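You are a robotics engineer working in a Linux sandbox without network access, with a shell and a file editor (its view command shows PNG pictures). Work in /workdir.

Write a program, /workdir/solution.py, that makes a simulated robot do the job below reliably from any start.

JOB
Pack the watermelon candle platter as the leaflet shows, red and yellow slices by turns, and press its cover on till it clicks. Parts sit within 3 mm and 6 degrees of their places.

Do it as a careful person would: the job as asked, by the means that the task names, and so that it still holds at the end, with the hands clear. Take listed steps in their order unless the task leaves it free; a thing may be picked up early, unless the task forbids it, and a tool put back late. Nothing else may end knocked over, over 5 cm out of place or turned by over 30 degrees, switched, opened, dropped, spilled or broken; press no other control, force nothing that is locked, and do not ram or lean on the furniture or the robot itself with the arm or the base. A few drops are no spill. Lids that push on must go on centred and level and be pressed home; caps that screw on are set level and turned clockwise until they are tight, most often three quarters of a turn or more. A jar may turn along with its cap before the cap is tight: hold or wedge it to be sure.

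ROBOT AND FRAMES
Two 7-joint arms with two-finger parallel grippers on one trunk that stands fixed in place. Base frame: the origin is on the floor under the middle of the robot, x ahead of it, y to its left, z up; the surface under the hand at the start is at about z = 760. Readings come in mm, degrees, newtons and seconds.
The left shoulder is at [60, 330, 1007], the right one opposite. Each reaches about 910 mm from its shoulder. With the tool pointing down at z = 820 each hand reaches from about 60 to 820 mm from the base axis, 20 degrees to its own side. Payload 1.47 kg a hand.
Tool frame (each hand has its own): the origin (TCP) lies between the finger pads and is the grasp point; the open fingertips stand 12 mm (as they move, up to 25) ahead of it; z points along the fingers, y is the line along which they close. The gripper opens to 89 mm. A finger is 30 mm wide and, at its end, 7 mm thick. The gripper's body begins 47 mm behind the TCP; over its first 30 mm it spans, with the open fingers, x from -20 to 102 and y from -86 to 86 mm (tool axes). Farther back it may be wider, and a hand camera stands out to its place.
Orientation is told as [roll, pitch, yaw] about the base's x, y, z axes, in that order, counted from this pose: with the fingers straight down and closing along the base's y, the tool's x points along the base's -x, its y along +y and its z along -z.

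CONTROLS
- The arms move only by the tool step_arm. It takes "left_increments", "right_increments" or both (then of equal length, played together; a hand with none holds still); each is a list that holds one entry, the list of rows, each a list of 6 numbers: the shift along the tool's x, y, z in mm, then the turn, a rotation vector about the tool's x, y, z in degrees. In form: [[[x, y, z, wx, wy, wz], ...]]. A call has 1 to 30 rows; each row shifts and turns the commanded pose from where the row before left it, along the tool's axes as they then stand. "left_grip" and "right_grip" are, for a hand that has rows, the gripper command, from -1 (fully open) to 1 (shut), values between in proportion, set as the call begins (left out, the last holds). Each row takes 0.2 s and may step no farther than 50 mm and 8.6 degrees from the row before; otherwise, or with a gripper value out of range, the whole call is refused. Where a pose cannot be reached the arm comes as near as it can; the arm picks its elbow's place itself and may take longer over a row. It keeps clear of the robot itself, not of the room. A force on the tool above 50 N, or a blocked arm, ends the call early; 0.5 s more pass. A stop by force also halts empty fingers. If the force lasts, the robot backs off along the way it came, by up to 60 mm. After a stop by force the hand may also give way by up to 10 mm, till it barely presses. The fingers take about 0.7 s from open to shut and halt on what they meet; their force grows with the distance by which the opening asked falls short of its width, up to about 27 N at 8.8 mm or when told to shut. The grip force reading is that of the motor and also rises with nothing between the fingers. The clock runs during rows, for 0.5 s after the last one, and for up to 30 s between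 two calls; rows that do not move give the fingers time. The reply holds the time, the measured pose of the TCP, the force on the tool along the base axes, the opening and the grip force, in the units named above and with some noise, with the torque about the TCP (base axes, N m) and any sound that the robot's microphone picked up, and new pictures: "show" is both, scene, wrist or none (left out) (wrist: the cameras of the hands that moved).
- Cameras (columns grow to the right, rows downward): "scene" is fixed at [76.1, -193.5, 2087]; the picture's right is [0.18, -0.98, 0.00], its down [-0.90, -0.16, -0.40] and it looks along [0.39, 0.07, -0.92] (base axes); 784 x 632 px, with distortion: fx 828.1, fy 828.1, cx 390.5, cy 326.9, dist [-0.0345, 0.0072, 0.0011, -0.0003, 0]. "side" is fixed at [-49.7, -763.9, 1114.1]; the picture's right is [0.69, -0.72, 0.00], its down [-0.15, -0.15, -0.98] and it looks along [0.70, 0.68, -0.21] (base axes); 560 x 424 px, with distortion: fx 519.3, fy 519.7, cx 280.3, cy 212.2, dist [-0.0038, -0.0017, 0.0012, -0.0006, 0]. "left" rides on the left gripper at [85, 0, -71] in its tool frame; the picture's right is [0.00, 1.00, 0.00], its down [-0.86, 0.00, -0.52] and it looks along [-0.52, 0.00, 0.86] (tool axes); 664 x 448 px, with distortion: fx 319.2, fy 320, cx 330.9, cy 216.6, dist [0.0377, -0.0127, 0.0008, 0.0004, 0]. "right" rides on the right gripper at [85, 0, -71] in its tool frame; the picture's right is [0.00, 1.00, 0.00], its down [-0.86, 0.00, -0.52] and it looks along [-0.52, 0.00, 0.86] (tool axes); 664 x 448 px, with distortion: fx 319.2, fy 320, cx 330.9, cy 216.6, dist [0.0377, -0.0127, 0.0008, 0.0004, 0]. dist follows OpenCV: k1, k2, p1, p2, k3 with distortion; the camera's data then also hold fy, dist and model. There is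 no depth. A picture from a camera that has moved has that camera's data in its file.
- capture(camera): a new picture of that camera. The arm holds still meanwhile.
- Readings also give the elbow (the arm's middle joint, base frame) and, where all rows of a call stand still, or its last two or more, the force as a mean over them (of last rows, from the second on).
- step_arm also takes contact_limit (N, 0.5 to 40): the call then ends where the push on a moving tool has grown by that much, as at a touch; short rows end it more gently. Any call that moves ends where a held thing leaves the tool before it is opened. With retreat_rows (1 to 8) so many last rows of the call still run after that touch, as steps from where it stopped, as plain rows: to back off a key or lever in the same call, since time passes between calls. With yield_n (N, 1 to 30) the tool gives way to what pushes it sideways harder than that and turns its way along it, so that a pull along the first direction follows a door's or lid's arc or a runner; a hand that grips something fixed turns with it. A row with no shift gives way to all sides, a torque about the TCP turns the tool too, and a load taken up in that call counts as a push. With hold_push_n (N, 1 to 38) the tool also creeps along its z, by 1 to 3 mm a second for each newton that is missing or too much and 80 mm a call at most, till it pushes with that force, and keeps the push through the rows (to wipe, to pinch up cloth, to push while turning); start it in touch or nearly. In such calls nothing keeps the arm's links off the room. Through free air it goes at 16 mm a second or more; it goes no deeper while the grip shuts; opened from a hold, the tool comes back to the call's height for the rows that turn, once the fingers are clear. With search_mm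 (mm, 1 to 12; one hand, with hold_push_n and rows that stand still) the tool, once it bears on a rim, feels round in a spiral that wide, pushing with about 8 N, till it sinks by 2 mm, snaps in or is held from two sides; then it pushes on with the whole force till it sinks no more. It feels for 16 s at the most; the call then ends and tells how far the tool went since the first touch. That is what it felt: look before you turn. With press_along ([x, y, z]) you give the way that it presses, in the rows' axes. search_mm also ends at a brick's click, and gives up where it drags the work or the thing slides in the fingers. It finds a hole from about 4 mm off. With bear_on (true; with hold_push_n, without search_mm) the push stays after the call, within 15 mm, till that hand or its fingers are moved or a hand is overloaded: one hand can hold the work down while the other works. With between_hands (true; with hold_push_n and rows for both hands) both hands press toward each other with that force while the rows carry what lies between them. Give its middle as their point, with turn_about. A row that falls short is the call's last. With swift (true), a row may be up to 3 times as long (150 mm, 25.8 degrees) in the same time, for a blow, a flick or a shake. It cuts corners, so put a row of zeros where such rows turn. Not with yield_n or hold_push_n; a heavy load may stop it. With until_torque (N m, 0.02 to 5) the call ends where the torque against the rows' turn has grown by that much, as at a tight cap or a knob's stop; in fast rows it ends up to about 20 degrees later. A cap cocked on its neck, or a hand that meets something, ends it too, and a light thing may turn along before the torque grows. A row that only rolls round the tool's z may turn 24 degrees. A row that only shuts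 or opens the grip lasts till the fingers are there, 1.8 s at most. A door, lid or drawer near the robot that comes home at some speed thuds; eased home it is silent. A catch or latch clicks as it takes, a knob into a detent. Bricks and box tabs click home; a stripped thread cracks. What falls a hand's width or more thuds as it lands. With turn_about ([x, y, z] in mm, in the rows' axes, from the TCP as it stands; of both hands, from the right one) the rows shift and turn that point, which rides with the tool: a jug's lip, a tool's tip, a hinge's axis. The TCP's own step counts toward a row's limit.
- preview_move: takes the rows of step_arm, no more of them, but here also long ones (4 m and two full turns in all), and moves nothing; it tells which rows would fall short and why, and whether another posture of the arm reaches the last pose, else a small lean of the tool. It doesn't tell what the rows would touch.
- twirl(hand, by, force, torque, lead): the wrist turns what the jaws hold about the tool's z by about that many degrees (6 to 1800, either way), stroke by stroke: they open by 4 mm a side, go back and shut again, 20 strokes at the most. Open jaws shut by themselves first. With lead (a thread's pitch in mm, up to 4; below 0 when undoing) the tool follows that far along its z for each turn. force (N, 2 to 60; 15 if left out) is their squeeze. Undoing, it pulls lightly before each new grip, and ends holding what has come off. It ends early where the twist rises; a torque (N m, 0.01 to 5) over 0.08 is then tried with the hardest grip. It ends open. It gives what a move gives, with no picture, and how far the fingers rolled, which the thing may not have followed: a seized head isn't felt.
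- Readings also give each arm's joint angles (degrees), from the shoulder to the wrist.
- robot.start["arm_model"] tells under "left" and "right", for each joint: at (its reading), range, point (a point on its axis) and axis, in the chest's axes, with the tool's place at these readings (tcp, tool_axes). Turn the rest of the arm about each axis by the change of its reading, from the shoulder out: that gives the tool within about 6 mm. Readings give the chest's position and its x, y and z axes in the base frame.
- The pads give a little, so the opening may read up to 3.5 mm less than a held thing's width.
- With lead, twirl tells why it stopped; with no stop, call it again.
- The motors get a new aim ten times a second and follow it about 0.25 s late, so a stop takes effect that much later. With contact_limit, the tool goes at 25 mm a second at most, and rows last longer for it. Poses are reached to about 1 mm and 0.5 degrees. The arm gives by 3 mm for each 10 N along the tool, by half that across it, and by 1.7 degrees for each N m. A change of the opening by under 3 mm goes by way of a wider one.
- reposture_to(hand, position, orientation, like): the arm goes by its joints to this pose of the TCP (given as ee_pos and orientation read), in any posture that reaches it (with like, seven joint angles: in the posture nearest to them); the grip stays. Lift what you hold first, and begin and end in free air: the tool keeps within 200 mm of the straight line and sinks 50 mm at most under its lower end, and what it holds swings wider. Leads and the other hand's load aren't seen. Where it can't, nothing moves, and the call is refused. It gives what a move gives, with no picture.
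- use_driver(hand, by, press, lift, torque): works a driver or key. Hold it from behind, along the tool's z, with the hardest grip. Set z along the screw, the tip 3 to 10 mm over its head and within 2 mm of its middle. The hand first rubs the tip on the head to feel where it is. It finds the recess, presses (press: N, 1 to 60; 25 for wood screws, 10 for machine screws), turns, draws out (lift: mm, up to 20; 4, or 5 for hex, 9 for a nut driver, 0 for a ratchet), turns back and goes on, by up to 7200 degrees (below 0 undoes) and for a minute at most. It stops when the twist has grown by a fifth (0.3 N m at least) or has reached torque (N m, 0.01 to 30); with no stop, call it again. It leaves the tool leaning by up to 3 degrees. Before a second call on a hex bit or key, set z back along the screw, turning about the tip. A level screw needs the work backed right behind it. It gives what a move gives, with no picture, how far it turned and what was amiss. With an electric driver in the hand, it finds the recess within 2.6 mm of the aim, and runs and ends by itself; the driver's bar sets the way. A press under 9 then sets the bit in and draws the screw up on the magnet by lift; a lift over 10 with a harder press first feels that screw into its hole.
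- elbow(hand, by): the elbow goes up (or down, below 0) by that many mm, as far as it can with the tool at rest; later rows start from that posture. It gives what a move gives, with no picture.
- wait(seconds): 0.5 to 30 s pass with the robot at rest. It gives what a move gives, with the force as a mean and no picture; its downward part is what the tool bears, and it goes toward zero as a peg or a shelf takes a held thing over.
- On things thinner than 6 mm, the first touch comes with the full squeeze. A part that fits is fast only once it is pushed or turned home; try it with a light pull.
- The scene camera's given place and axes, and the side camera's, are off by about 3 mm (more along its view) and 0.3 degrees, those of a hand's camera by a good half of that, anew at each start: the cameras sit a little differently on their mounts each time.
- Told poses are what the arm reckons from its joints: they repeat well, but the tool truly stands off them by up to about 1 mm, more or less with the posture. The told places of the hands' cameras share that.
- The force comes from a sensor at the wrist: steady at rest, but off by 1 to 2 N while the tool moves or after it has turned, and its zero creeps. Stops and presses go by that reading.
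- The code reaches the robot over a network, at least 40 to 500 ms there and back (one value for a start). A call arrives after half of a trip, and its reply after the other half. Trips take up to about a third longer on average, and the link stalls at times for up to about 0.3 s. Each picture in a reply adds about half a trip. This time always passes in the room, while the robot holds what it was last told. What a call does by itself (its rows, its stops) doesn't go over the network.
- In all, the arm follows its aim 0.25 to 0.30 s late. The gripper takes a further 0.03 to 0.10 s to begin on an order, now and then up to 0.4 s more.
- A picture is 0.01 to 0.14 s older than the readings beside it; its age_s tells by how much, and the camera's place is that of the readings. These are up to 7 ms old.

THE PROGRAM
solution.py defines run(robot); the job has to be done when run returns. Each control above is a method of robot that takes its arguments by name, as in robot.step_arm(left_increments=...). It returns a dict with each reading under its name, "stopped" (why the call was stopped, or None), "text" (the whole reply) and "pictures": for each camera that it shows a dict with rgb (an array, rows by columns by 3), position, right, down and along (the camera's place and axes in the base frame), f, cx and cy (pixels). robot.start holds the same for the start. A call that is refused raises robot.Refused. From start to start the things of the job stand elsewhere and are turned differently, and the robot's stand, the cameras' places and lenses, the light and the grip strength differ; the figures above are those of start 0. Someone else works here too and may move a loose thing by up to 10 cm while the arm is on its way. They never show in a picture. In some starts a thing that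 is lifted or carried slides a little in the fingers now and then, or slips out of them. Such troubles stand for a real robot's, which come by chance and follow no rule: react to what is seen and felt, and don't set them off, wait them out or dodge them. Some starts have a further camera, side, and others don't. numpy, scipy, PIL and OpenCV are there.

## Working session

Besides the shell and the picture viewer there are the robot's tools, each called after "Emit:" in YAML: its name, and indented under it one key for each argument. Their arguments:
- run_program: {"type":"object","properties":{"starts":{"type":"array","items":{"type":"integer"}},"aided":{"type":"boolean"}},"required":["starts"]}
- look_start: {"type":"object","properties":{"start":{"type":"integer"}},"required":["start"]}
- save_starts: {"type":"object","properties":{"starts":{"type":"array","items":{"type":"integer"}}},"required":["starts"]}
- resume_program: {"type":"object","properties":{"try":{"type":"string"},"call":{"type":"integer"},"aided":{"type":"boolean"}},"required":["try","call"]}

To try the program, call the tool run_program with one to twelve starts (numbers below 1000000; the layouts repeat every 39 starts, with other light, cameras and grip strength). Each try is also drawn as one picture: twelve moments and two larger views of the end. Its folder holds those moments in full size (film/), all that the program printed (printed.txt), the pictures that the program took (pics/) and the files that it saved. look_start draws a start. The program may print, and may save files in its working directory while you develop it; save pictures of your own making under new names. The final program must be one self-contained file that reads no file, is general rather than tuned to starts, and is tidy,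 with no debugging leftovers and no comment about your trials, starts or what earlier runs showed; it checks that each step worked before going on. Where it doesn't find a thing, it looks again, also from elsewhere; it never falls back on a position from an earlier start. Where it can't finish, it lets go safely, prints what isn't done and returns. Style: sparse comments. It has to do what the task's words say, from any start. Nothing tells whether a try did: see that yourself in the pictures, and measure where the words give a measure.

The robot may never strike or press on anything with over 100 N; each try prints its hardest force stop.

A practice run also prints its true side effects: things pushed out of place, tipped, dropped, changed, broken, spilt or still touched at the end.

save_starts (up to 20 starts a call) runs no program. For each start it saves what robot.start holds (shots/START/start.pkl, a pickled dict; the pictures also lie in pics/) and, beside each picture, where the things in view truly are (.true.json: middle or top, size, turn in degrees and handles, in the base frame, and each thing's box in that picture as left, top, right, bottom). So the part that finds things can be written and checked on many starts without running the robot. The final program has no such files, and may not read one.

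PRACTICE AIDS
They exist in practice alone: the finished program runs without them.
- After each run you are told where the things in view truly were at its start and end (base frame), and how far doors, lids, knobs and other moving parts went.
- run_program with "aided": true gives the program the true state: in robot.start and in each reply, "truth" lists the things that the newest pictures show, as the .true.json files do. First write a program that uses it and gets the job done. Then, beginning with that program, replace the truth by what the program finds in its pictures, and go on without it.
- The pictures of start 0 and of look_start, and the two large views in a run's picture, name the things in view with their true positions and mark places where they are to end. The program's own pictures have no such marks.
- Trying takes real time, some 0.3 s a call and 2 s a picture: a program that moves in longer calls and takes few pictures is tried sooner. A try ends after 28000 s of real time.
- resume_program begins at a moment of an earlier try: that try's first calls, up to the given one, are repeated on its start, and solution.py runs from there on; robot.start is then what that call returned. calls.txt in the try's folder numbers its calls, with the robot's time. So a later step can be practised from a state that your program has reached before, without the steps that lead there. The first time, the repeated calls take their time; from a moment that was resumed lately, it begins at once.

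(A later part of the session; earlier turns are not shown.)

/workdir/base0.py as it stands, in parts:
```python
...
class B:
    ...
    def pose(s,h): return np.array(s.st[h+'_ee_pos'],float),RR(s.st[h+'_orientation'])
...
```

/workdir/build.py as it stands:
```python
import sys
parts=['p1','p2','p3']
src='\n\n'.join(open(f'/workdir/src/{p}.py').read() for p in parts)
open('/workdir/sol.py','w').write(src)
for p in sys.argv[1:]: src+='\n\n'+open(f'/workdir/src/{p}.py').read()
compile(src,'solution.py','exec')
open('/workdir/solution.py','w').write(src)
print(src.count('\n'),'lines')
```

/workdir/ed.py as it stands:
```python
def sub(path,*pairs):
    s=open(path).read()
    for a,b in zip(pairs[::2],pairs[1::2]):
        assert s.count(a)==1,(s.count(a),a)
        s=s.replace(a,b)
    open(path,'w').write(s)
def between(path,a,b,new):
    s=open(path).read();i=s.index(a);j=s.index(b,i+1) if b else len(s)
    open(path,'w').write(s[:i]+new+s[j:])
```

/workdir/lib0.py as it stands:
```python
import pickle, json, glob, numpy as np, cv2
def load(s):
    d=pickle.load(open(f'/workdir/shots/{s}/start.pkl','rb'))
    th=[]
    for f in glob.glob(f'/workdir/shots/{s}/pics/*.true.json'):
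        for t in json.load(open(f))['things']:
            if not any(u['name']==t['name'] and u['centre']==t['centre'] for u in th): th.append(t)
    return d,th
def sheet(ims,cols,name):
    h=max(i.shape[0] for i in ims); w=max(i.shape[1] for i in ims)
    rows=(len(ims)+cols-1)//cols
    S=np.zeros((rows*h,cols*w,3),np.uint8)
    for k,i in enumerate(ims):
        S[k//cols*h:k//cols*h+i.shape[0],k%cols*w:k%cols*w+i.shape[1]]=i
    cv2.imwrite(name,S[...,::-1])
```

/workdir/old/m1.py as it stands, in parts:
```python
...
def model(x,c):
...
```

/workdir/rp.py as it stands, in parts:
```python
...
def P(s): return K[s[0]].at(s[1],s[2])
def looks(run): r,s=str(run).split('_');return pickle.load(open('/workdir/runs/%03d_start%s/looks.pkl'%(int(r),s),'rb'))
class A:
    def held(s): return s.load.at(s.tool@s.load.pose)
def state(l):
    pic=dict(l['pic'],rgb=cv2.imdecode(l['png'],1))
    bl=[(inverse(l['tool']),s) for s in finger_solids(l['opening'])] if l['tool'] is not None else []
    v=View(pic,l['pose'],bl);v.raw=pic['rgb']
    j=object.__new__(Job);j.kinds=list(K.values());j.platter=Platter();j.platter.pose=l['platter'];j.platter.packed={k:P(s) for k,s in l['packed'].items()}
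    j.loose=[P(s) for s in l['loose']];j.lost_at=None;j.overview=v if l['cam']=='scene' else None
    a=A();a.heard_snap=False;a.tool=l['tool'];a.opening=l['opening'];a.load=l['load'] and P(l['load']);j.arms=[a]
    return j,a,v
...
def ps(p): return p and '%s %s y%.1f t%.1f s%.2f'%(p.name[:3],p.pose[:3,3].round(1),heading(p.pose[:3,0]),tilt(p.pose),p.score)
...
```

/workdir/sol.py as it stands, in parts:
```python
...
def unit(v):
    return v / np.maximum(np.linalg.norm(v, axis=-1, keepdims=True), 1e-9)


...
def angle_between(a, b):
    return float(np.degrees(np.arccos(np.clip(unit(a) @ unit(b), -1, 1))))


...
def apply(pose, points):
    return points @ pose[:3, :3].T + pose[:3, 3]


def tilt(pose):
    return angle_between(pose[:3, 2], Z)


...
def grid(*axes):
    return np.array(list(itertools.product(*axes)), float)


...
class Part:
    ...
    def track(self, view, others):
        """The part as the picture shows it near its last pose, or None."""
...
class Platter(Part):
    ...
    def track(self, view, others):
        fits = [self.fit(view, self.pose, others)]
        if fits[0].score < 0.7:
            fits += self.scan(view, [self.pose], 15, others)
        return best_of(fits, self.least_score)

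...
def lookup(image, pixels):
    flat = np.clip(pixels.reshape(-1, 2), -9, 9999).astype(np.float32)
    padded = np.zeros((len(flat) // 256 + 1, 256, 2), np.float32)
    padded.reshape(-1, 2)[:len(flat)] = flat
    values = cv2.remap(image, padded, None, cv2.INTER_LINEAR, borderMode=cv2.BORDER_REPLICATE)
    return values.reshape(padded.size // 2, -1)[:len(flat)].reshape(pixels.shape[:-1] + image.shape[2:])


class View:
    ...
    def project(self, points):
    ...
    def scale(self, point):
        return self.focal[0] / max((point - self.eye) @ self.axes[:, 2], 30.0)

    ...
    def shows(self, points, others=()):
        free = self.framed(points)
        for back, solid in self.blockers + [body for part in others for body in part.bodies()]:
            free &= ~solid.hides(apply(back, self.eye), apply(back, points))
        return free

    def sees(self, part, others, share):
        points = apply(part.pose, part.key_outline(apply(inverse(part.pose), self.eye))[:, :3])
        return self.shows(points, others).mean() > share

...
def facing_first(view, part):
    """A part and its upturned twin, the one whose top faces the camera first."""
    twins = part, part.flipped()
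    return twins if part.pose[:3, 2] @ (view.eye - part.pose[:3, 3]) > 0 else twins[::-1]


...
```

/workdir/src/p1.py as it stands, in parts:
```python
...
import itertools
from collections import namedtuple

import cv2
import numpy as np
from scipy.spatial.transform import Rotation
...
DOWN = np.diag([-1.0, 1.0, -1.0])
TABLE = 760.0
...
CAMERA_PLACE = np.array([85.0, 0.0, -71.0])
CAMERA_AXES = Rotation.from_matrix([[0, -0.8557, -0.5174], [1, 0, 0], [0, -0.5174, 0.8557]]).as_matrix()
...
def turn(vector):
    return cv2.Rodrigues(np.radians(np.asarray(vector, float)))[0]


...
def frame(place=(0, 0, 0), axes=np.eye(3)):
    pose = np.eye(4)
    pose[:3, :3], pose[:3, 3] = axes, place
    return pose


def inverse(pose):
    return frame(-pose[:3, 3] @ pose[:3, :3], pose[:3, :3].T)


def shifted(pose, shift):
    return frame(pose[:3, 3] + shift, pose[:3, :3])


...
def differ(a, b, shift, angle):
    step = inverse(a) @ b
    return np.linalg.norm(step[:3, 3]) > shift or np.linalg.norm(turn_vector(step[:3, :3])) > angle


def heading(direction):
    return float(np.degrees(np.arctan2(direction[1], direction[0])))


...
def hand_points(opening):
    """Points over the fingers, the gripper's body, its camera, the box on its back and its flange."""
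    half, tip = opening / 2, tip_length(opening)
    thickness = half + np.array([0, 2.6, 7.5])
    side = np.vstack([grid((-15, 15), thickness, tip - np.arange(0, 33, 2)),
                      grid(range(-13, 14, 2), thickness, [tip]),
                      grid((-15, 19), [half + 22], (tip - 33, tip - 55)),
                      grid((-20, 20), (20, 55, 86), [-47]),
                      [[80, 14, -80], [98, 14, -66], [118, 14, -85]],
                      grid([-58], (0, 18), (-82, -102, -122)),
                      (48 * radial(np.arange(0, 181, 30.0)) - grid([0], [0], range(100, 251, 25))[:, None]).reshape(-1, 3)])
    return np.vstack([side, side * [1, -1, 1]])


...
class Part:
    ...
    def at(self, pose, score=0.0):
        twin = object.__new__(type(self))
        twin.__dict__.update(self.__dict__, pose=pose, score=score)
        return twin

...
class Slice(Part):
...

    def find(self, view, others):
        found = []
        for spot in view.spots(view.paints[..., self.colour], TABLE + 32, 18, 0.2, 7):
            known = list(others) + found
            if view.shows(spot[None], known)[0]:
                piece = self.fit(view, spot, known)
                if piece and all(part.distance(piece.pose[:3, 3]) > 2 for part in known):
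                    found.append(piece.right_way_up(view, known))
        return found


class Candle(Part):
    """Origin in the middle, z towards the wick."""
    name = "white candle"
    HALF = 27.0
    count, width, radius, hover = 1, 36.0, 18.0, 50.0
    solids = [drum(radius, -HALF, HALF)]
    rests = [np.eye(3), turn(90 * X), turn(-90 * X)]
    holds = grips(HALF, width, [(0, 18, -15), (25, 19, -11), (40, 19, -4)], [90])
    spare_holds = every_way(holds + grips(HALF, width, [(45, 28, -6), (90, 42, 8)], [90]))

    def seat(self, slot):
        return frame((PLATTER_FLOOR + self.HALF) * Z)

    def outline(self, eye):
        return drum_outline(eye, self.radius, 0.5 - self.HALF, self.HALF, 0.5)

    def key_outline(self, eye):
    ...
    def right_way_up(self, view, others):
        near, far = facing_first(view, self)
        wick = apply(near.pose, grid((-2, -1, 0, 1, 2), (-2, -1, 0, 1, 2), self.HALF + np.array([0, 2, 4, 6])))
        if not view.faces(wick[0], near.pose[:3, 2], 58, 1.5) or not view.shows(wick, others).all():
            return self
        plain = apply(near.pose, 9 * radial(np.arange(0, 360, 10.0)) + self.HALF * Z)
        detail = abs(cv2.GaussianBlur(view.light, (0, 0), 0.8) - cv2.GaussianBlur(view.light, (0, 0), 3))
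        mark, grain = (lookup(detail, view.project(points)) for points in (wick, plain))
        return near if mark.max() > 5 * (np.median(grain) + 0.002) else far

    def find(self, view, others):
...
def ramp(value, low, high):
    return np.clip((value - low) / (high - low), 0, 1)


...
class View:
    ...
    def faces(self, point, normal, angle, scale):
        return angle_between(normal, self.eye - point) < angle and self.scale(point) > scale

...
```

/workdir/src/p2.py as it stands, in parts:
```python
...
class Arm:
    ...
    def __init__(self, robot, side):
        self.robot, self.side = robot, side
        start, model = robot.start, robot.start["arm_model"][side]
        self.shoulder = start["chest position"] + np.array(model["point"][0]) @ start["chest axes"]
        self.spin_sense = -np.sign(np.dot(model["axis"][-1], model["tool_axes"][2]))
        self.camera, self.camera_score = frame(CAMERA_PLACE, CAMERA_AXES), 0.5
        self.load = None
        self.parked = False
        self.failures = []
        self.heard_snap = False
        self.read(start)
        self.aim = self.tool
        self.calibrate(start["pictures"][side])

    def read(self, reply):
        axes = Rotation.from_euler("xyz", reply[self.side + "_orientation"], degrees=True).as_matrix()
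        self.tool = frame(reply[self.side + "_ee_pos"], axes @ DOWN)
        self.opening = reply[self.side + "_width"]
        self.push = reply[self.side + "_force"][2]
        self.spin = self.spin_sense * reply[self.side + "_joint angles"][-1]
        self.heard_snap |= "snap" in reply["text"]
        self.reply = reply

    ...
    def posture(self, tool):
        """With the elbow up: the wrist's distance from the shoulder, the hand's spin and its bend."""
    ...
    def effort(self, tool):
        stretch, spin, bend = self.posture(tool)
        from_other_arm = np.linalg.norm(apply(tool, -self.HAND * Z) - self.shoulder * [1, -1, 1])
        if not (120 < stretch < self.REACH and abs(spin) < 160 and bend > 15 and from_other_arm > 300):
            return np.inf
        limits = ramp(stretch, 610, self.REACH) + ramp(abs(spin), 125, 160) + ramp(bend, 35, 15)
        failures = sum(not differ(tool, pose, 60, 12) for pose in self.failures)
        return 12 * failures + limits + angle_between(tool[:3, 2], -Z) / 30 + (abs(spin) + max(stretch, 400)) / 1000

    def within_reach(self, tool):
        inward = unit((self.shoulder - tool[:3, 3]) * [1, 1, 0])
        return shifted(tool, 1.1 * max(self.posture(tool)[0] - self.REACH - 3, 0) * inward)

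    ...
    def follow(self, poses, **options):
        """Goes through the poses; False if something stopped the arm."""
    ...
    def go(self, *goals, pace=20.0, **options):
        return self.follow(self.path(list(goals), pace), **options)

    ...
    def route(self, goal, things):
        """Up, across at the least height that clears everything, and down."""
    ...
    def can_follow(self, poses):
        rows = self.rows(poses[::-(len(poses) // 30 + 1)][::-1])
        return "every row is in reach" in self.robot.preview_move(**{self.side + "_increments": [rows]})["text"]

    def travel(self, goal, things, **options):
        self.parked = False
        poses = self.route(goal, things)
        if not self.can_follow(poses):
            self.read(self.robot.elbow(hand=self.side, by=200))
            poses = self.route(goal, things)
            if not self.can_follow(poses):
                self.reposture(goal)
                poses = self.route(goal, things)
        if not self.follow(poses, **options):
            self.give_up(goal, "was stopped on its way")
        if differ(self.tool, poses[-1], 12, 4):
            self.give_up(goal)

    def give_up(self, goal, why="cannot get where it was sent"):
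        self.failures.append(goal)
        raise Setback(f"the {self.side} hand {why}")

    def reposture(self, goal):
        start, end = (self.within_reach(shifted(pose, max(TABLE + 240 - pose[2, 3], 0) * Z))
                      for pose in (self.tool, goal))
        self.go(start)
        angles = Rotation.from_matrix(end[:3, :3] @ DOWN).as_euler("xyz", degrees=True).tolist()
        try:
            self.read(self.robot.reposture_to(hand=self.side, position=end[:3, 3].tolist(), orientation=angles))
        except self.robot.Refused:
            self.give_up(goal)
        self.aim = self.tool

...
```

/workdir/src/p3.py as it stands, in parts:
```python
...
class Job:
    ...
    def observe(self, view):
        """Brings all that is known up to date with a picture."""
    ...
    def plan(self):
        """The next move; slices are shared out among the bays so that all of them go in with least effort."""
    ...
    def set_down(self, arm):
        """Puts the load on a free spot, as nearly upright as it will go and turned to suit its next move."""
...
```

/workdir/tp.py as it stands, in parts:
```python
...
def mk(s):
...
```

View /workdir/v/a.png

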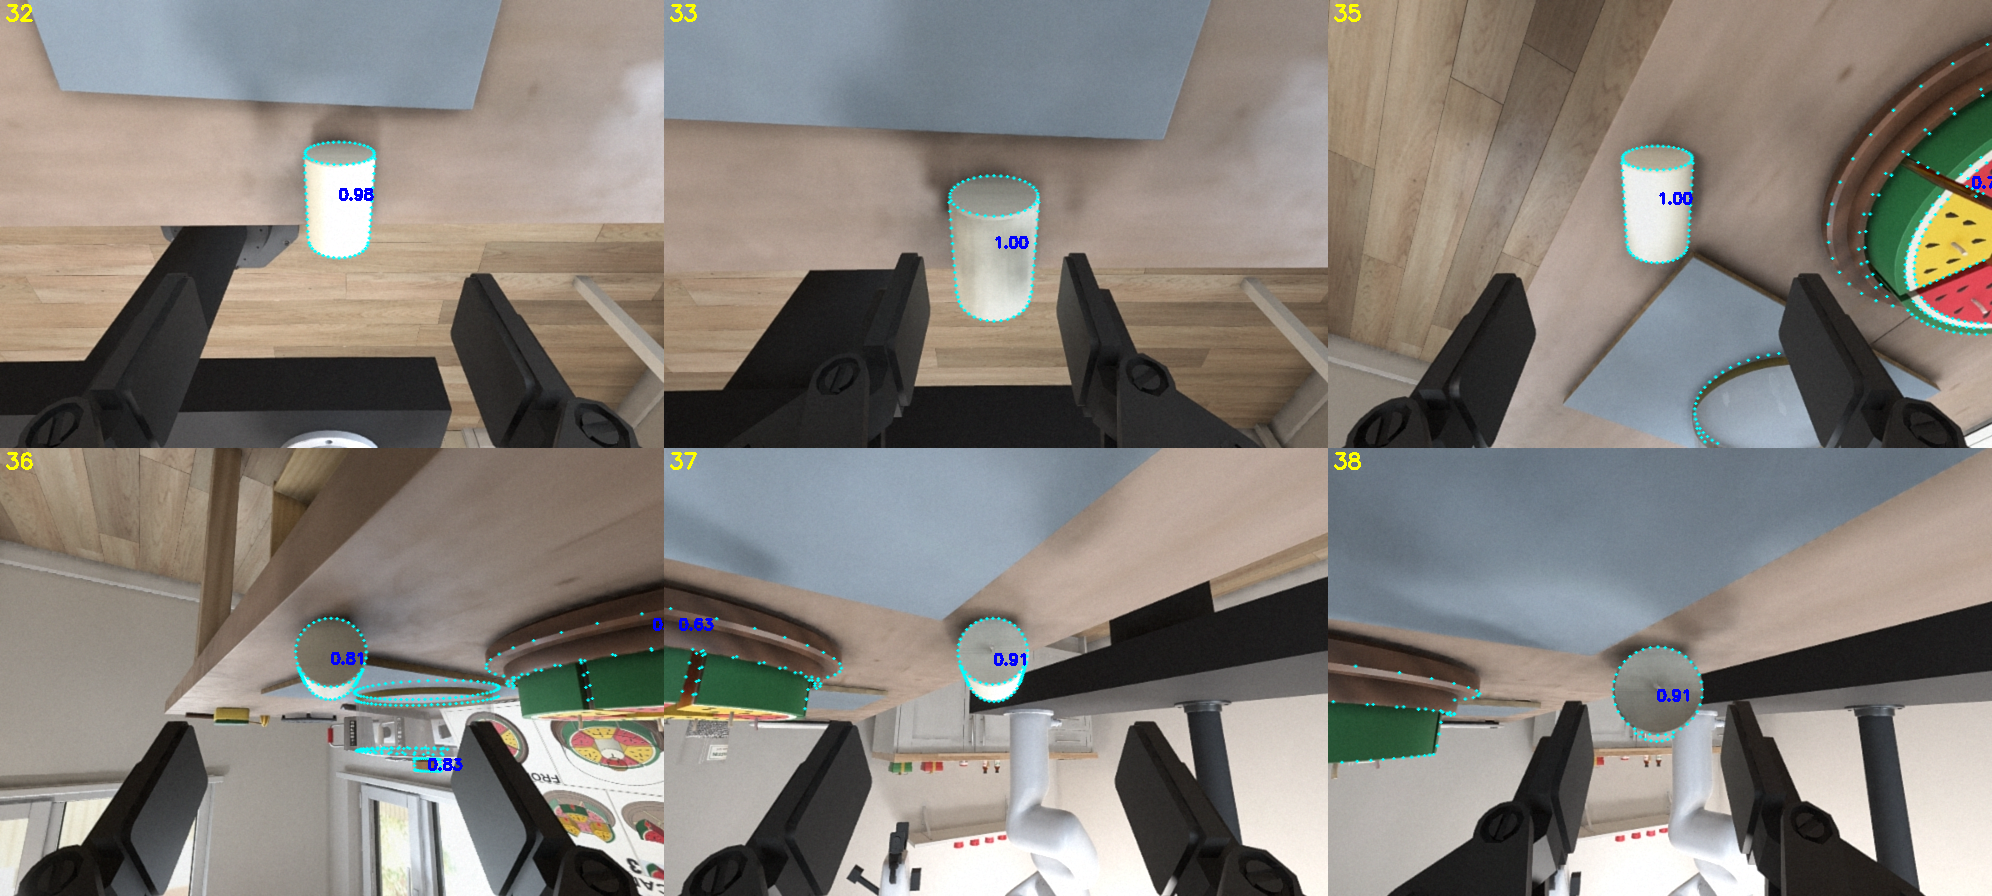

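```bash
cd /workdir && export OMP_NUM_THREADS=1 OPENBLAS_NUM_THREADS=1 && cat > t14.py <<'E'
from rp import *
import os
def wick(view,part):
    near,far=facing_first(view,part)
    top,axis=apply(near.pose,27*Z),near.pose[:3,2]
    across=unit(np.cross(axis,view.eye-top));
    axes=np.array([across,np.cross(axis,across),axis])
    def ridge(points):
        l,c,r=lookup(view.light,view.project(top+(points+grid((-2,0,2),[0],[0])[:,None])@axes))
        return abs(c-(l+r)/2)
    w=ridge(grid(np.arange(-2,2.1,.5),(-1,0,1),range(0,6)))
    g=ridge(grid((-8,-7,-6,6,7,8),range(-3,4),[0]))
    return angle_between(axis,view.eye-top),view.scale(top),w.max(),np.median(g),view.shows(top[None])[0]
up=[]
for d in sorted(glob.glob('runs/01[01]_start*'))+['runs/009_start16']:
    r=d[5:].replace('_start','_')
    for i,l in enumerate(looks(r)):
        c=[s for s in l['loose'] if s[0][0]=='w']
        if not c or l['cam']=='scene' or np.linalg.norm(c[0][1][:3,3]-l['pose'][:3,3])>240:continue
        j,a,v=state(l);p=P(c[0])
        if not v.sees(p,[],.6):continue
        p=p.track(v,[])
        if not p:continue
        o=wick(v,p)
        if 45<tilt(p.pose)<135:
            if r[:3]=='011' or i<40:print(r,i,'a%.0f s%.1f w%.3f g%.4f r%.1f'%(*o[:4],o[2]/(o[3]+.002)),o[4])
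        elif o[4]:up.append(o[:4])
up=np.array(up);r=up[:,2]/(up[:,3]+.002)
np.set_printoptions(precision=3)
print(len(up));print(np.c_[up,r][r.argsort()[:8]])
E
python3 t14.py
```

```text
010_37 32 a71 s2.0 w0.030 g0.0086 r2.9 True
010_37 33 a64 s2.5 w0.025 g0.0084 r2.4 True
010_37 35 a70 s2.0 w0.070 g0.0050 r9.9 True
010_37 37 a69 s2.1 w0.042 g0.0070 r4.7 True
010_37 38 a63 s2.5 w0.028 g0.0095 r2.4 True
010_55 33 a40 s2.1 w0.023 g0.0077 r2.4 True
010_55 34 a69 s2.1 w0.025 g0.0072 r2.7 True
010_55 35 a64 s2.5 w0.031 g0.0080 r3.1 True
010_55 37 a70 s2.0 w0.060 g0.0062 r7.3 True
010_55 39 a69 s2.1 w0.038 g0.0072 r4.1 True
011_37 32 a71 s2.0 w0.025 g0.0050 r3.5 True
011_37 33 a63 s2.5 w0.034 g0.0060 r4.3 True
011_37 35 a70 s2.0 w0.029 g0.0058 r3.8 True
011_37 36 a15 s2.0 w0.017 g0.0065 r2.1 True
011_37 37 a18 s2.0 w0.150 g0.0070 r16.6 True
011_37 38 a11 s2.5 w0.186 g0.0129 r12.4 True
011_37 40 a76 s1.9 w0.798 g0.0113 r60.1 True
011_37 41 a83 s2.3 w0.440 g0.0163 r24.0 True
011_55 31 a70 s2.1 w0.049 g0.0051 r6.9 True
011_55 32 a64 s2.5 w0.035 g0.0050 r5.0 True
011_55 34 a71 s2.0 w0.067 g0.0083 r6.5 True
011_55 36 a69 s2.1 w0.054 g0.0078 r5.5 True
011_55 37 a64 s2.5 w0.041 g0.0082 r4.0 True
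011_55 39 a71 s2.0 w0.046 g0.0083 r4.5 True
011_55 40 a20 s2.0 w0.153 g0.0098 r13.0 True
011_55 41 a9 s2.5 w0.193 g0.0156 r11.0 True
011_76 31 a73 s2.0 w0.037 g0.0026 r7.9 True
011_76 32 a64 s2.5 w0.011 g0.0051 r1.5 True
011_76 34 a71 s2.0 w0.020 g0.0034 r3.7 True
011_76 35 a16 s2.0 w0.016 g0.0058 r2.1 True
011_76 36 a19 s1.9 w0.125 g0.0079 r12.6 True
011_76 37 a11 s2.5 w0.171 g0.0117 r12.4 True
011_94 34 a73 s2.0 w0.047 g0.0111 r3.5 True
011_94 35 a64 s2.5 w0.032 g0.0088 r3.0 True
011_94 37 a71 s2.0 w0.032 g0.0096 r2.7 True
011_94 39 a69 s2.0 w0.034 g0.0115 r2.5 True
011_94 40 a64 s2.5 w0.038 g0.0075 r4.1 True
011_94 42 a71 s2.0 w0.055 g0.0119 r4.0 True
011_94 44 a69 s2.0 w0.049 g0.0070 r5.5 True
011_94 45 a64 s2.5 w0.051 g0.0071 r5.7 True
011_94 47 a66 s2.0 w0.042 g0.0084 r4.0 True
011_94 48 a17 s2.0 w0.169 g0.0131 r11.2 True
011_94 49 a11 s2.4 w0.163 g0.0092 r14.6 True
009_16 35 a41 s2.1 w0.187 g0.0097 r16.0 True
009_16 36 a33 s2.8 w0.240 g0.0098 r20.3 True
009_16 38 a49 s2.2 w0.187 g0.0098 r15.8 True
56
[[ 3.533  1.93   0.191  0.006 23.574]
 [38.152  2.423  0.182  0.005 26.221]
 [38.34   2.443  0.267  0.008 27.091]
 [38.791  2.362  0.221  0.006 27.628]
 [ 9.9    1.96   0.287  0.007 30.929]
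 [39.357  2.43   0.377  0.01  32.651]
 [30.973  1.986  0.179  0.003 34.247]
 [38.388  2.427  0.575  0.013 38.853]]
```

```bash
cd /workdir && export OMP_NUM_THREADS=1 OPENBLAS_NUM_THREADS=1 && cat > e1.py <<'E'
from ed import *
between('src/p1.py','        wick = apply(near.pose','    def find(self, view, others):\n        usual','''        top, axis = apply(near.pose, self.HALF * Z), near.pose[:3, 2]
        if not view.faces(top, axis, 74, 1.5) or not view.shows(top + grid(*[(-5, 5)] * 3), others).all():
            return self
        across = unit(np.cross(axis, view.eye - top))
        axes = np.array([across, np.cross(axis, across), axis])

        def ridge(points):
            left, middle, right = (lookup(view.light, view.project(top + (points + k * X) @ axes)) for k in (-2, 0, 2))
            return abs(middle - (left + right) / 2)

        grain = np.median(ridge(grid((-8, -7, -6, 6, 7, 8), range(-3, 4), [0])))
        wick = ridge(grid(np.linspace(-2, 2, 9), (-1, 0, 1), range(6))).max() - 4 * grain
        return near if wick > 0.07 else far if wick < 0.05 else self

''')
sub('src/p1.py',
'[[80, 14, -80], [98, 14, -66], [118, 14, -85]],','[[70, 20, -70], [100, 20, -54], [128, 20, -80]],',
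'[(45, 28, -6), (90, 42, 8)]','[(45, 28, -6), (53, 32, -5), (90, 42, 8)]')
sub('src/p2.py',
'''        if not (120 < stretch <''','''        lean = angle_between(tool[:3, 2], -Z)
        cramped = 150 + 2.7 * lean
        if not (cramped < stretch <''',
'''        limits = ramp(stretch, 610, self.REACH) + ramp(abs(spin), 125, 160) + ramp(bend, 35, 15)
''','''        limits = (ramp(stretch, cramped + 80, cramped) + ramp(stretch, 610, self.REACH)
                  + ramp(abs(spin), 125, 160) + ramp(bend, 35, 15))
''',
'''limits + angle_between(tool[:3, 2], -Z) / 30''','''limits + lean / 30''',
'''        self.spin = self.spin_sense * reply[self.side + "_joint angles"][-1]
''','''        self.bend, self.spin = reply[self.side + "_joint angles"][-2:] * np.array([1, self.spin_sense])
''',
'''        self.camera, self.camera_score = frame(CAMERA_PLACE, CAMERA_AXES), 0.5
''','''        self.elbow_up = [float(angle) for angle in model["at"][:-1]]
        self.camera, self.camera_score = frame(CAMERA_PLACE, CAMERA_AXES), 0.5
''')
between('src/p2.py','    def travel(self','    def give_up','''    def travel(self, goal, things, **options):
        self.parked = False
        remedies = [self.raise_elbow] + [partial(self.reposture, pose) for pose in (goal, self.home(0), goal)]
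        while not (self.can_follow(self.route(goal, things)) and (self.bend > 0 or not remedies)):
            if not remedies:
                self.give_up(goal)
            remedies.pop(0)()
        poses = self.route(goal, things)
        if not self.follow(poses, **options):
            self.give_up(goal, "was stopped on its way")
        if differ(self.tool, poses[-1], 12, 4):
            self.give_up(goal)

''')
between('src/p2.py','    def reposture(self',None,'''    def raise_elbow(self):
        self.read(self.robot.elbow(hand=self.side, by=200))

    def reposture(self, goal):
        """Goes by the joints to a pose high over the goal, with the elbow up, if there is a way."""
        start, end = (self.within_reach(shifted(pose, max(TABLE + 240 - pose[2, 3], 0) * Z))
                      for pose in (self.tool, goal))
        self.go(start)
        angles = Rotation.from_matrix(end[:3, :3] @ DOWN).as_euler("xyz", degrees=True).tolist()
        like = self.elbow_up + [float(self.spin_sense * self.posture(goal)[1])]
        with suppress(self.robot.Refused):
            if self.tool[2, 3] > TABLE + 200:
                self.read(self.robot.reposture_to(hand=self.side, position=end[:3, 3].tolist(),
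                                                  orientation=angles, like=like))
        self.aim = self.tool

    def home(self, spin):
        away = np.array([250, 190 * np.sign(self.shoulder[1]), 20])
        return frame(self.shoulder + away, turn((heading(away) + spin + 180) * Z) @ DOWN)

    def park(self, things):
        if not self.parked:
            self.travel(self.home(np.clip(self.spin, -90, 90)), things)
            self.parked = True
''')
sub('src/p1.py','from collections import namedtuple\n','from collections import namedtuple\nfrom contextlib import suppress\nfrom functools import partial\n')
E
python3 e1.py && python3 build.py dev && cat > t15.py <<'E'
from rp import *
from tp import mk
for r,s,i in (('11_55',16,32),('11_37',37,33)):
    Ls=looks(r);j=mk(s);k,a,v=state(Ls[i]);j.platter,j.loose=k.platter,k.loose
    j.overview=state(Ls[0])[2];j.on_table=[p[1][:2,3] for p in Ls[1]['loose']]+[j.platter.pose[:2,3]]
    j.observe(v)
    for n in range(4):
        t0=time.time();m=j.plan();a=m.arm
        print(ps(m.part),m.part.pose[:3,2],a.side,'lean',round(angle_between(m.hold[:3,2],-Z)),'cam',m.pick.tool[2,0].round(1),m.slot,'%.1f'%m.cost,np.array(a.posture(m.pick.tool)))
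        if m.slot:break
        a.tool=a.aim=j.taken_from=m.pick.tool;a.load=m.part.at(inverse(m.hold));j.loose.remove(m.part)
        j.travel=lambda a,g:setattr(a,'tool',shifted(g,-34*Z));j.put_down=lambda a:None
        j.set_down(a);j.loose.append(a.held());a.load=None
        print('   put',a.tool[:3,3],np.array(a.posture(a.tool)),'%.1fs'%(time.time()-t0))
j=mk(30);k,a,v=state(looks('10_69')[16]);j.platter,j.loose=k.platter,k.loose
try:m=j.plan();print(ps(m.part),m.arm.side,angle_between(m.hold[:3,2],-Z),m.cost,m.arm.posture(m.pick.tool))
except Setback as e:print(e)
E
python3 t15.py;  python3 tp.py '[0,1,2,5,8,12,21,22,26]'
```

```text
1554 lines
whi [ 323.  -231.5  777.9] y169.9 t88.9 s0.95 [-0.99  0.16  0.02] right lean 90 cam -0.0 None 29.8 [212.4  -28.09  29.86]
   put [356.  -66.  794.6] [ 322.68 -101.75   30.85] 7.8s
whi [356. -66. 778.] y-150.0 t90.0 s0.00 [-0.5   0.87  0.  ] right lean 53 cam -0.6 None 21.7 [391.06  29.38  59.33]
   put [375.53 -25.81 808.78] [462.74 153.7   78.03] 0.4s
whi [362. -18. 787.] y-120.0 t0.0 s0.00 [-0. -0.  1.] left lean 0 cam -0.0 white candle 0.9 [389.31 -10.96  38.83]
whi [ 437.6 -339.   777.8] y179.5 t89.0 s1.00 [-1.    0.01  0.02] right lean 90 cam -0.0 None 29.6 [308.44   0.8   31.41]
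   put [ 452.  -180.   794.6] [345.46 -80.96  32.09] 9.3s
whi [ 452. -180.  778.] y-150.0 t90.0 s0.00 [-0.5   0.87  0.  ] right lean 53 cam -0.6 None 21.7 [352.4   33.72  49.41]
   put [ 444.19 -118.47  808.78] [ 406.75 -153.43   67.74] 0.5s
whi [ 452. -132.  787.] y30.0 t0.0 s0.00 [ 0. -0.  1.] right lean 0 cam 0.0 white candle 1.0 [368.21   3.19  37.59]
red [809.6  83.7 776.1] y148.6 t0.2 s0.79 right 54.99999999999999 23.31314265799453 (np.float64(625.8149806136354), 103.87792925900952, 28.482893664664587)
0  rR0:1.2 rR0:1.2 rL15:2.3 yR0:1.1 yL0:1.5 yL30:3.5 wR0:1.0 cR0:1.1 0.8s
1  rL0:1.2 rL0:1.1 rR0:1.0 yL0:1.0 yL0:1.0 yR0:0.9 wR0:1.5 cR0:0.8 0.8s
2  rL0:1.0 rL0:1.0 rL0:1.3 yR0:1.0 yL0:1.0 yL0:1.1 wR0:0.9 cR0:1.0 0.7s
5  rL0:0.9 rL0:0.9 rL0:1.1 yL0:1.0 yL0:1.1 yL0:1.0 wR0:1.0 cR0:1.1 0.9s
8  rL0:1.8 rL0:1.2 rL0:1.1 yR0:1.3 yL0:1.1 yL0:1.1 wR0:1.0 cR0:1.0 0.7s
12  rL0:0.9 rL0:1.1 rL0:1.1 yL0:1.0 yL0:1.2 yL0:1.2 wR0:1.0 cR0:1.1 0.6s
21  rL0:1.0 rL0:0.9 rL0:1.3 yL0:1.0 yL0:0.9 yL0:1.0 wR0:0.8 cR0:0.9 0.6s
22  rL0:1.1 rL0:1.1 rR0:1.1 yL0:1.1 yR0:0.9 yL0:1.1 wR0:0.9 cR0:0.9 0.7s
26  rL0:1.0 rL0:1.0 rL0:1.0 yL0:0.9 yL0:1.0 yL0:1.2 wR0:0.9 cR0:0.9 0.7s
```

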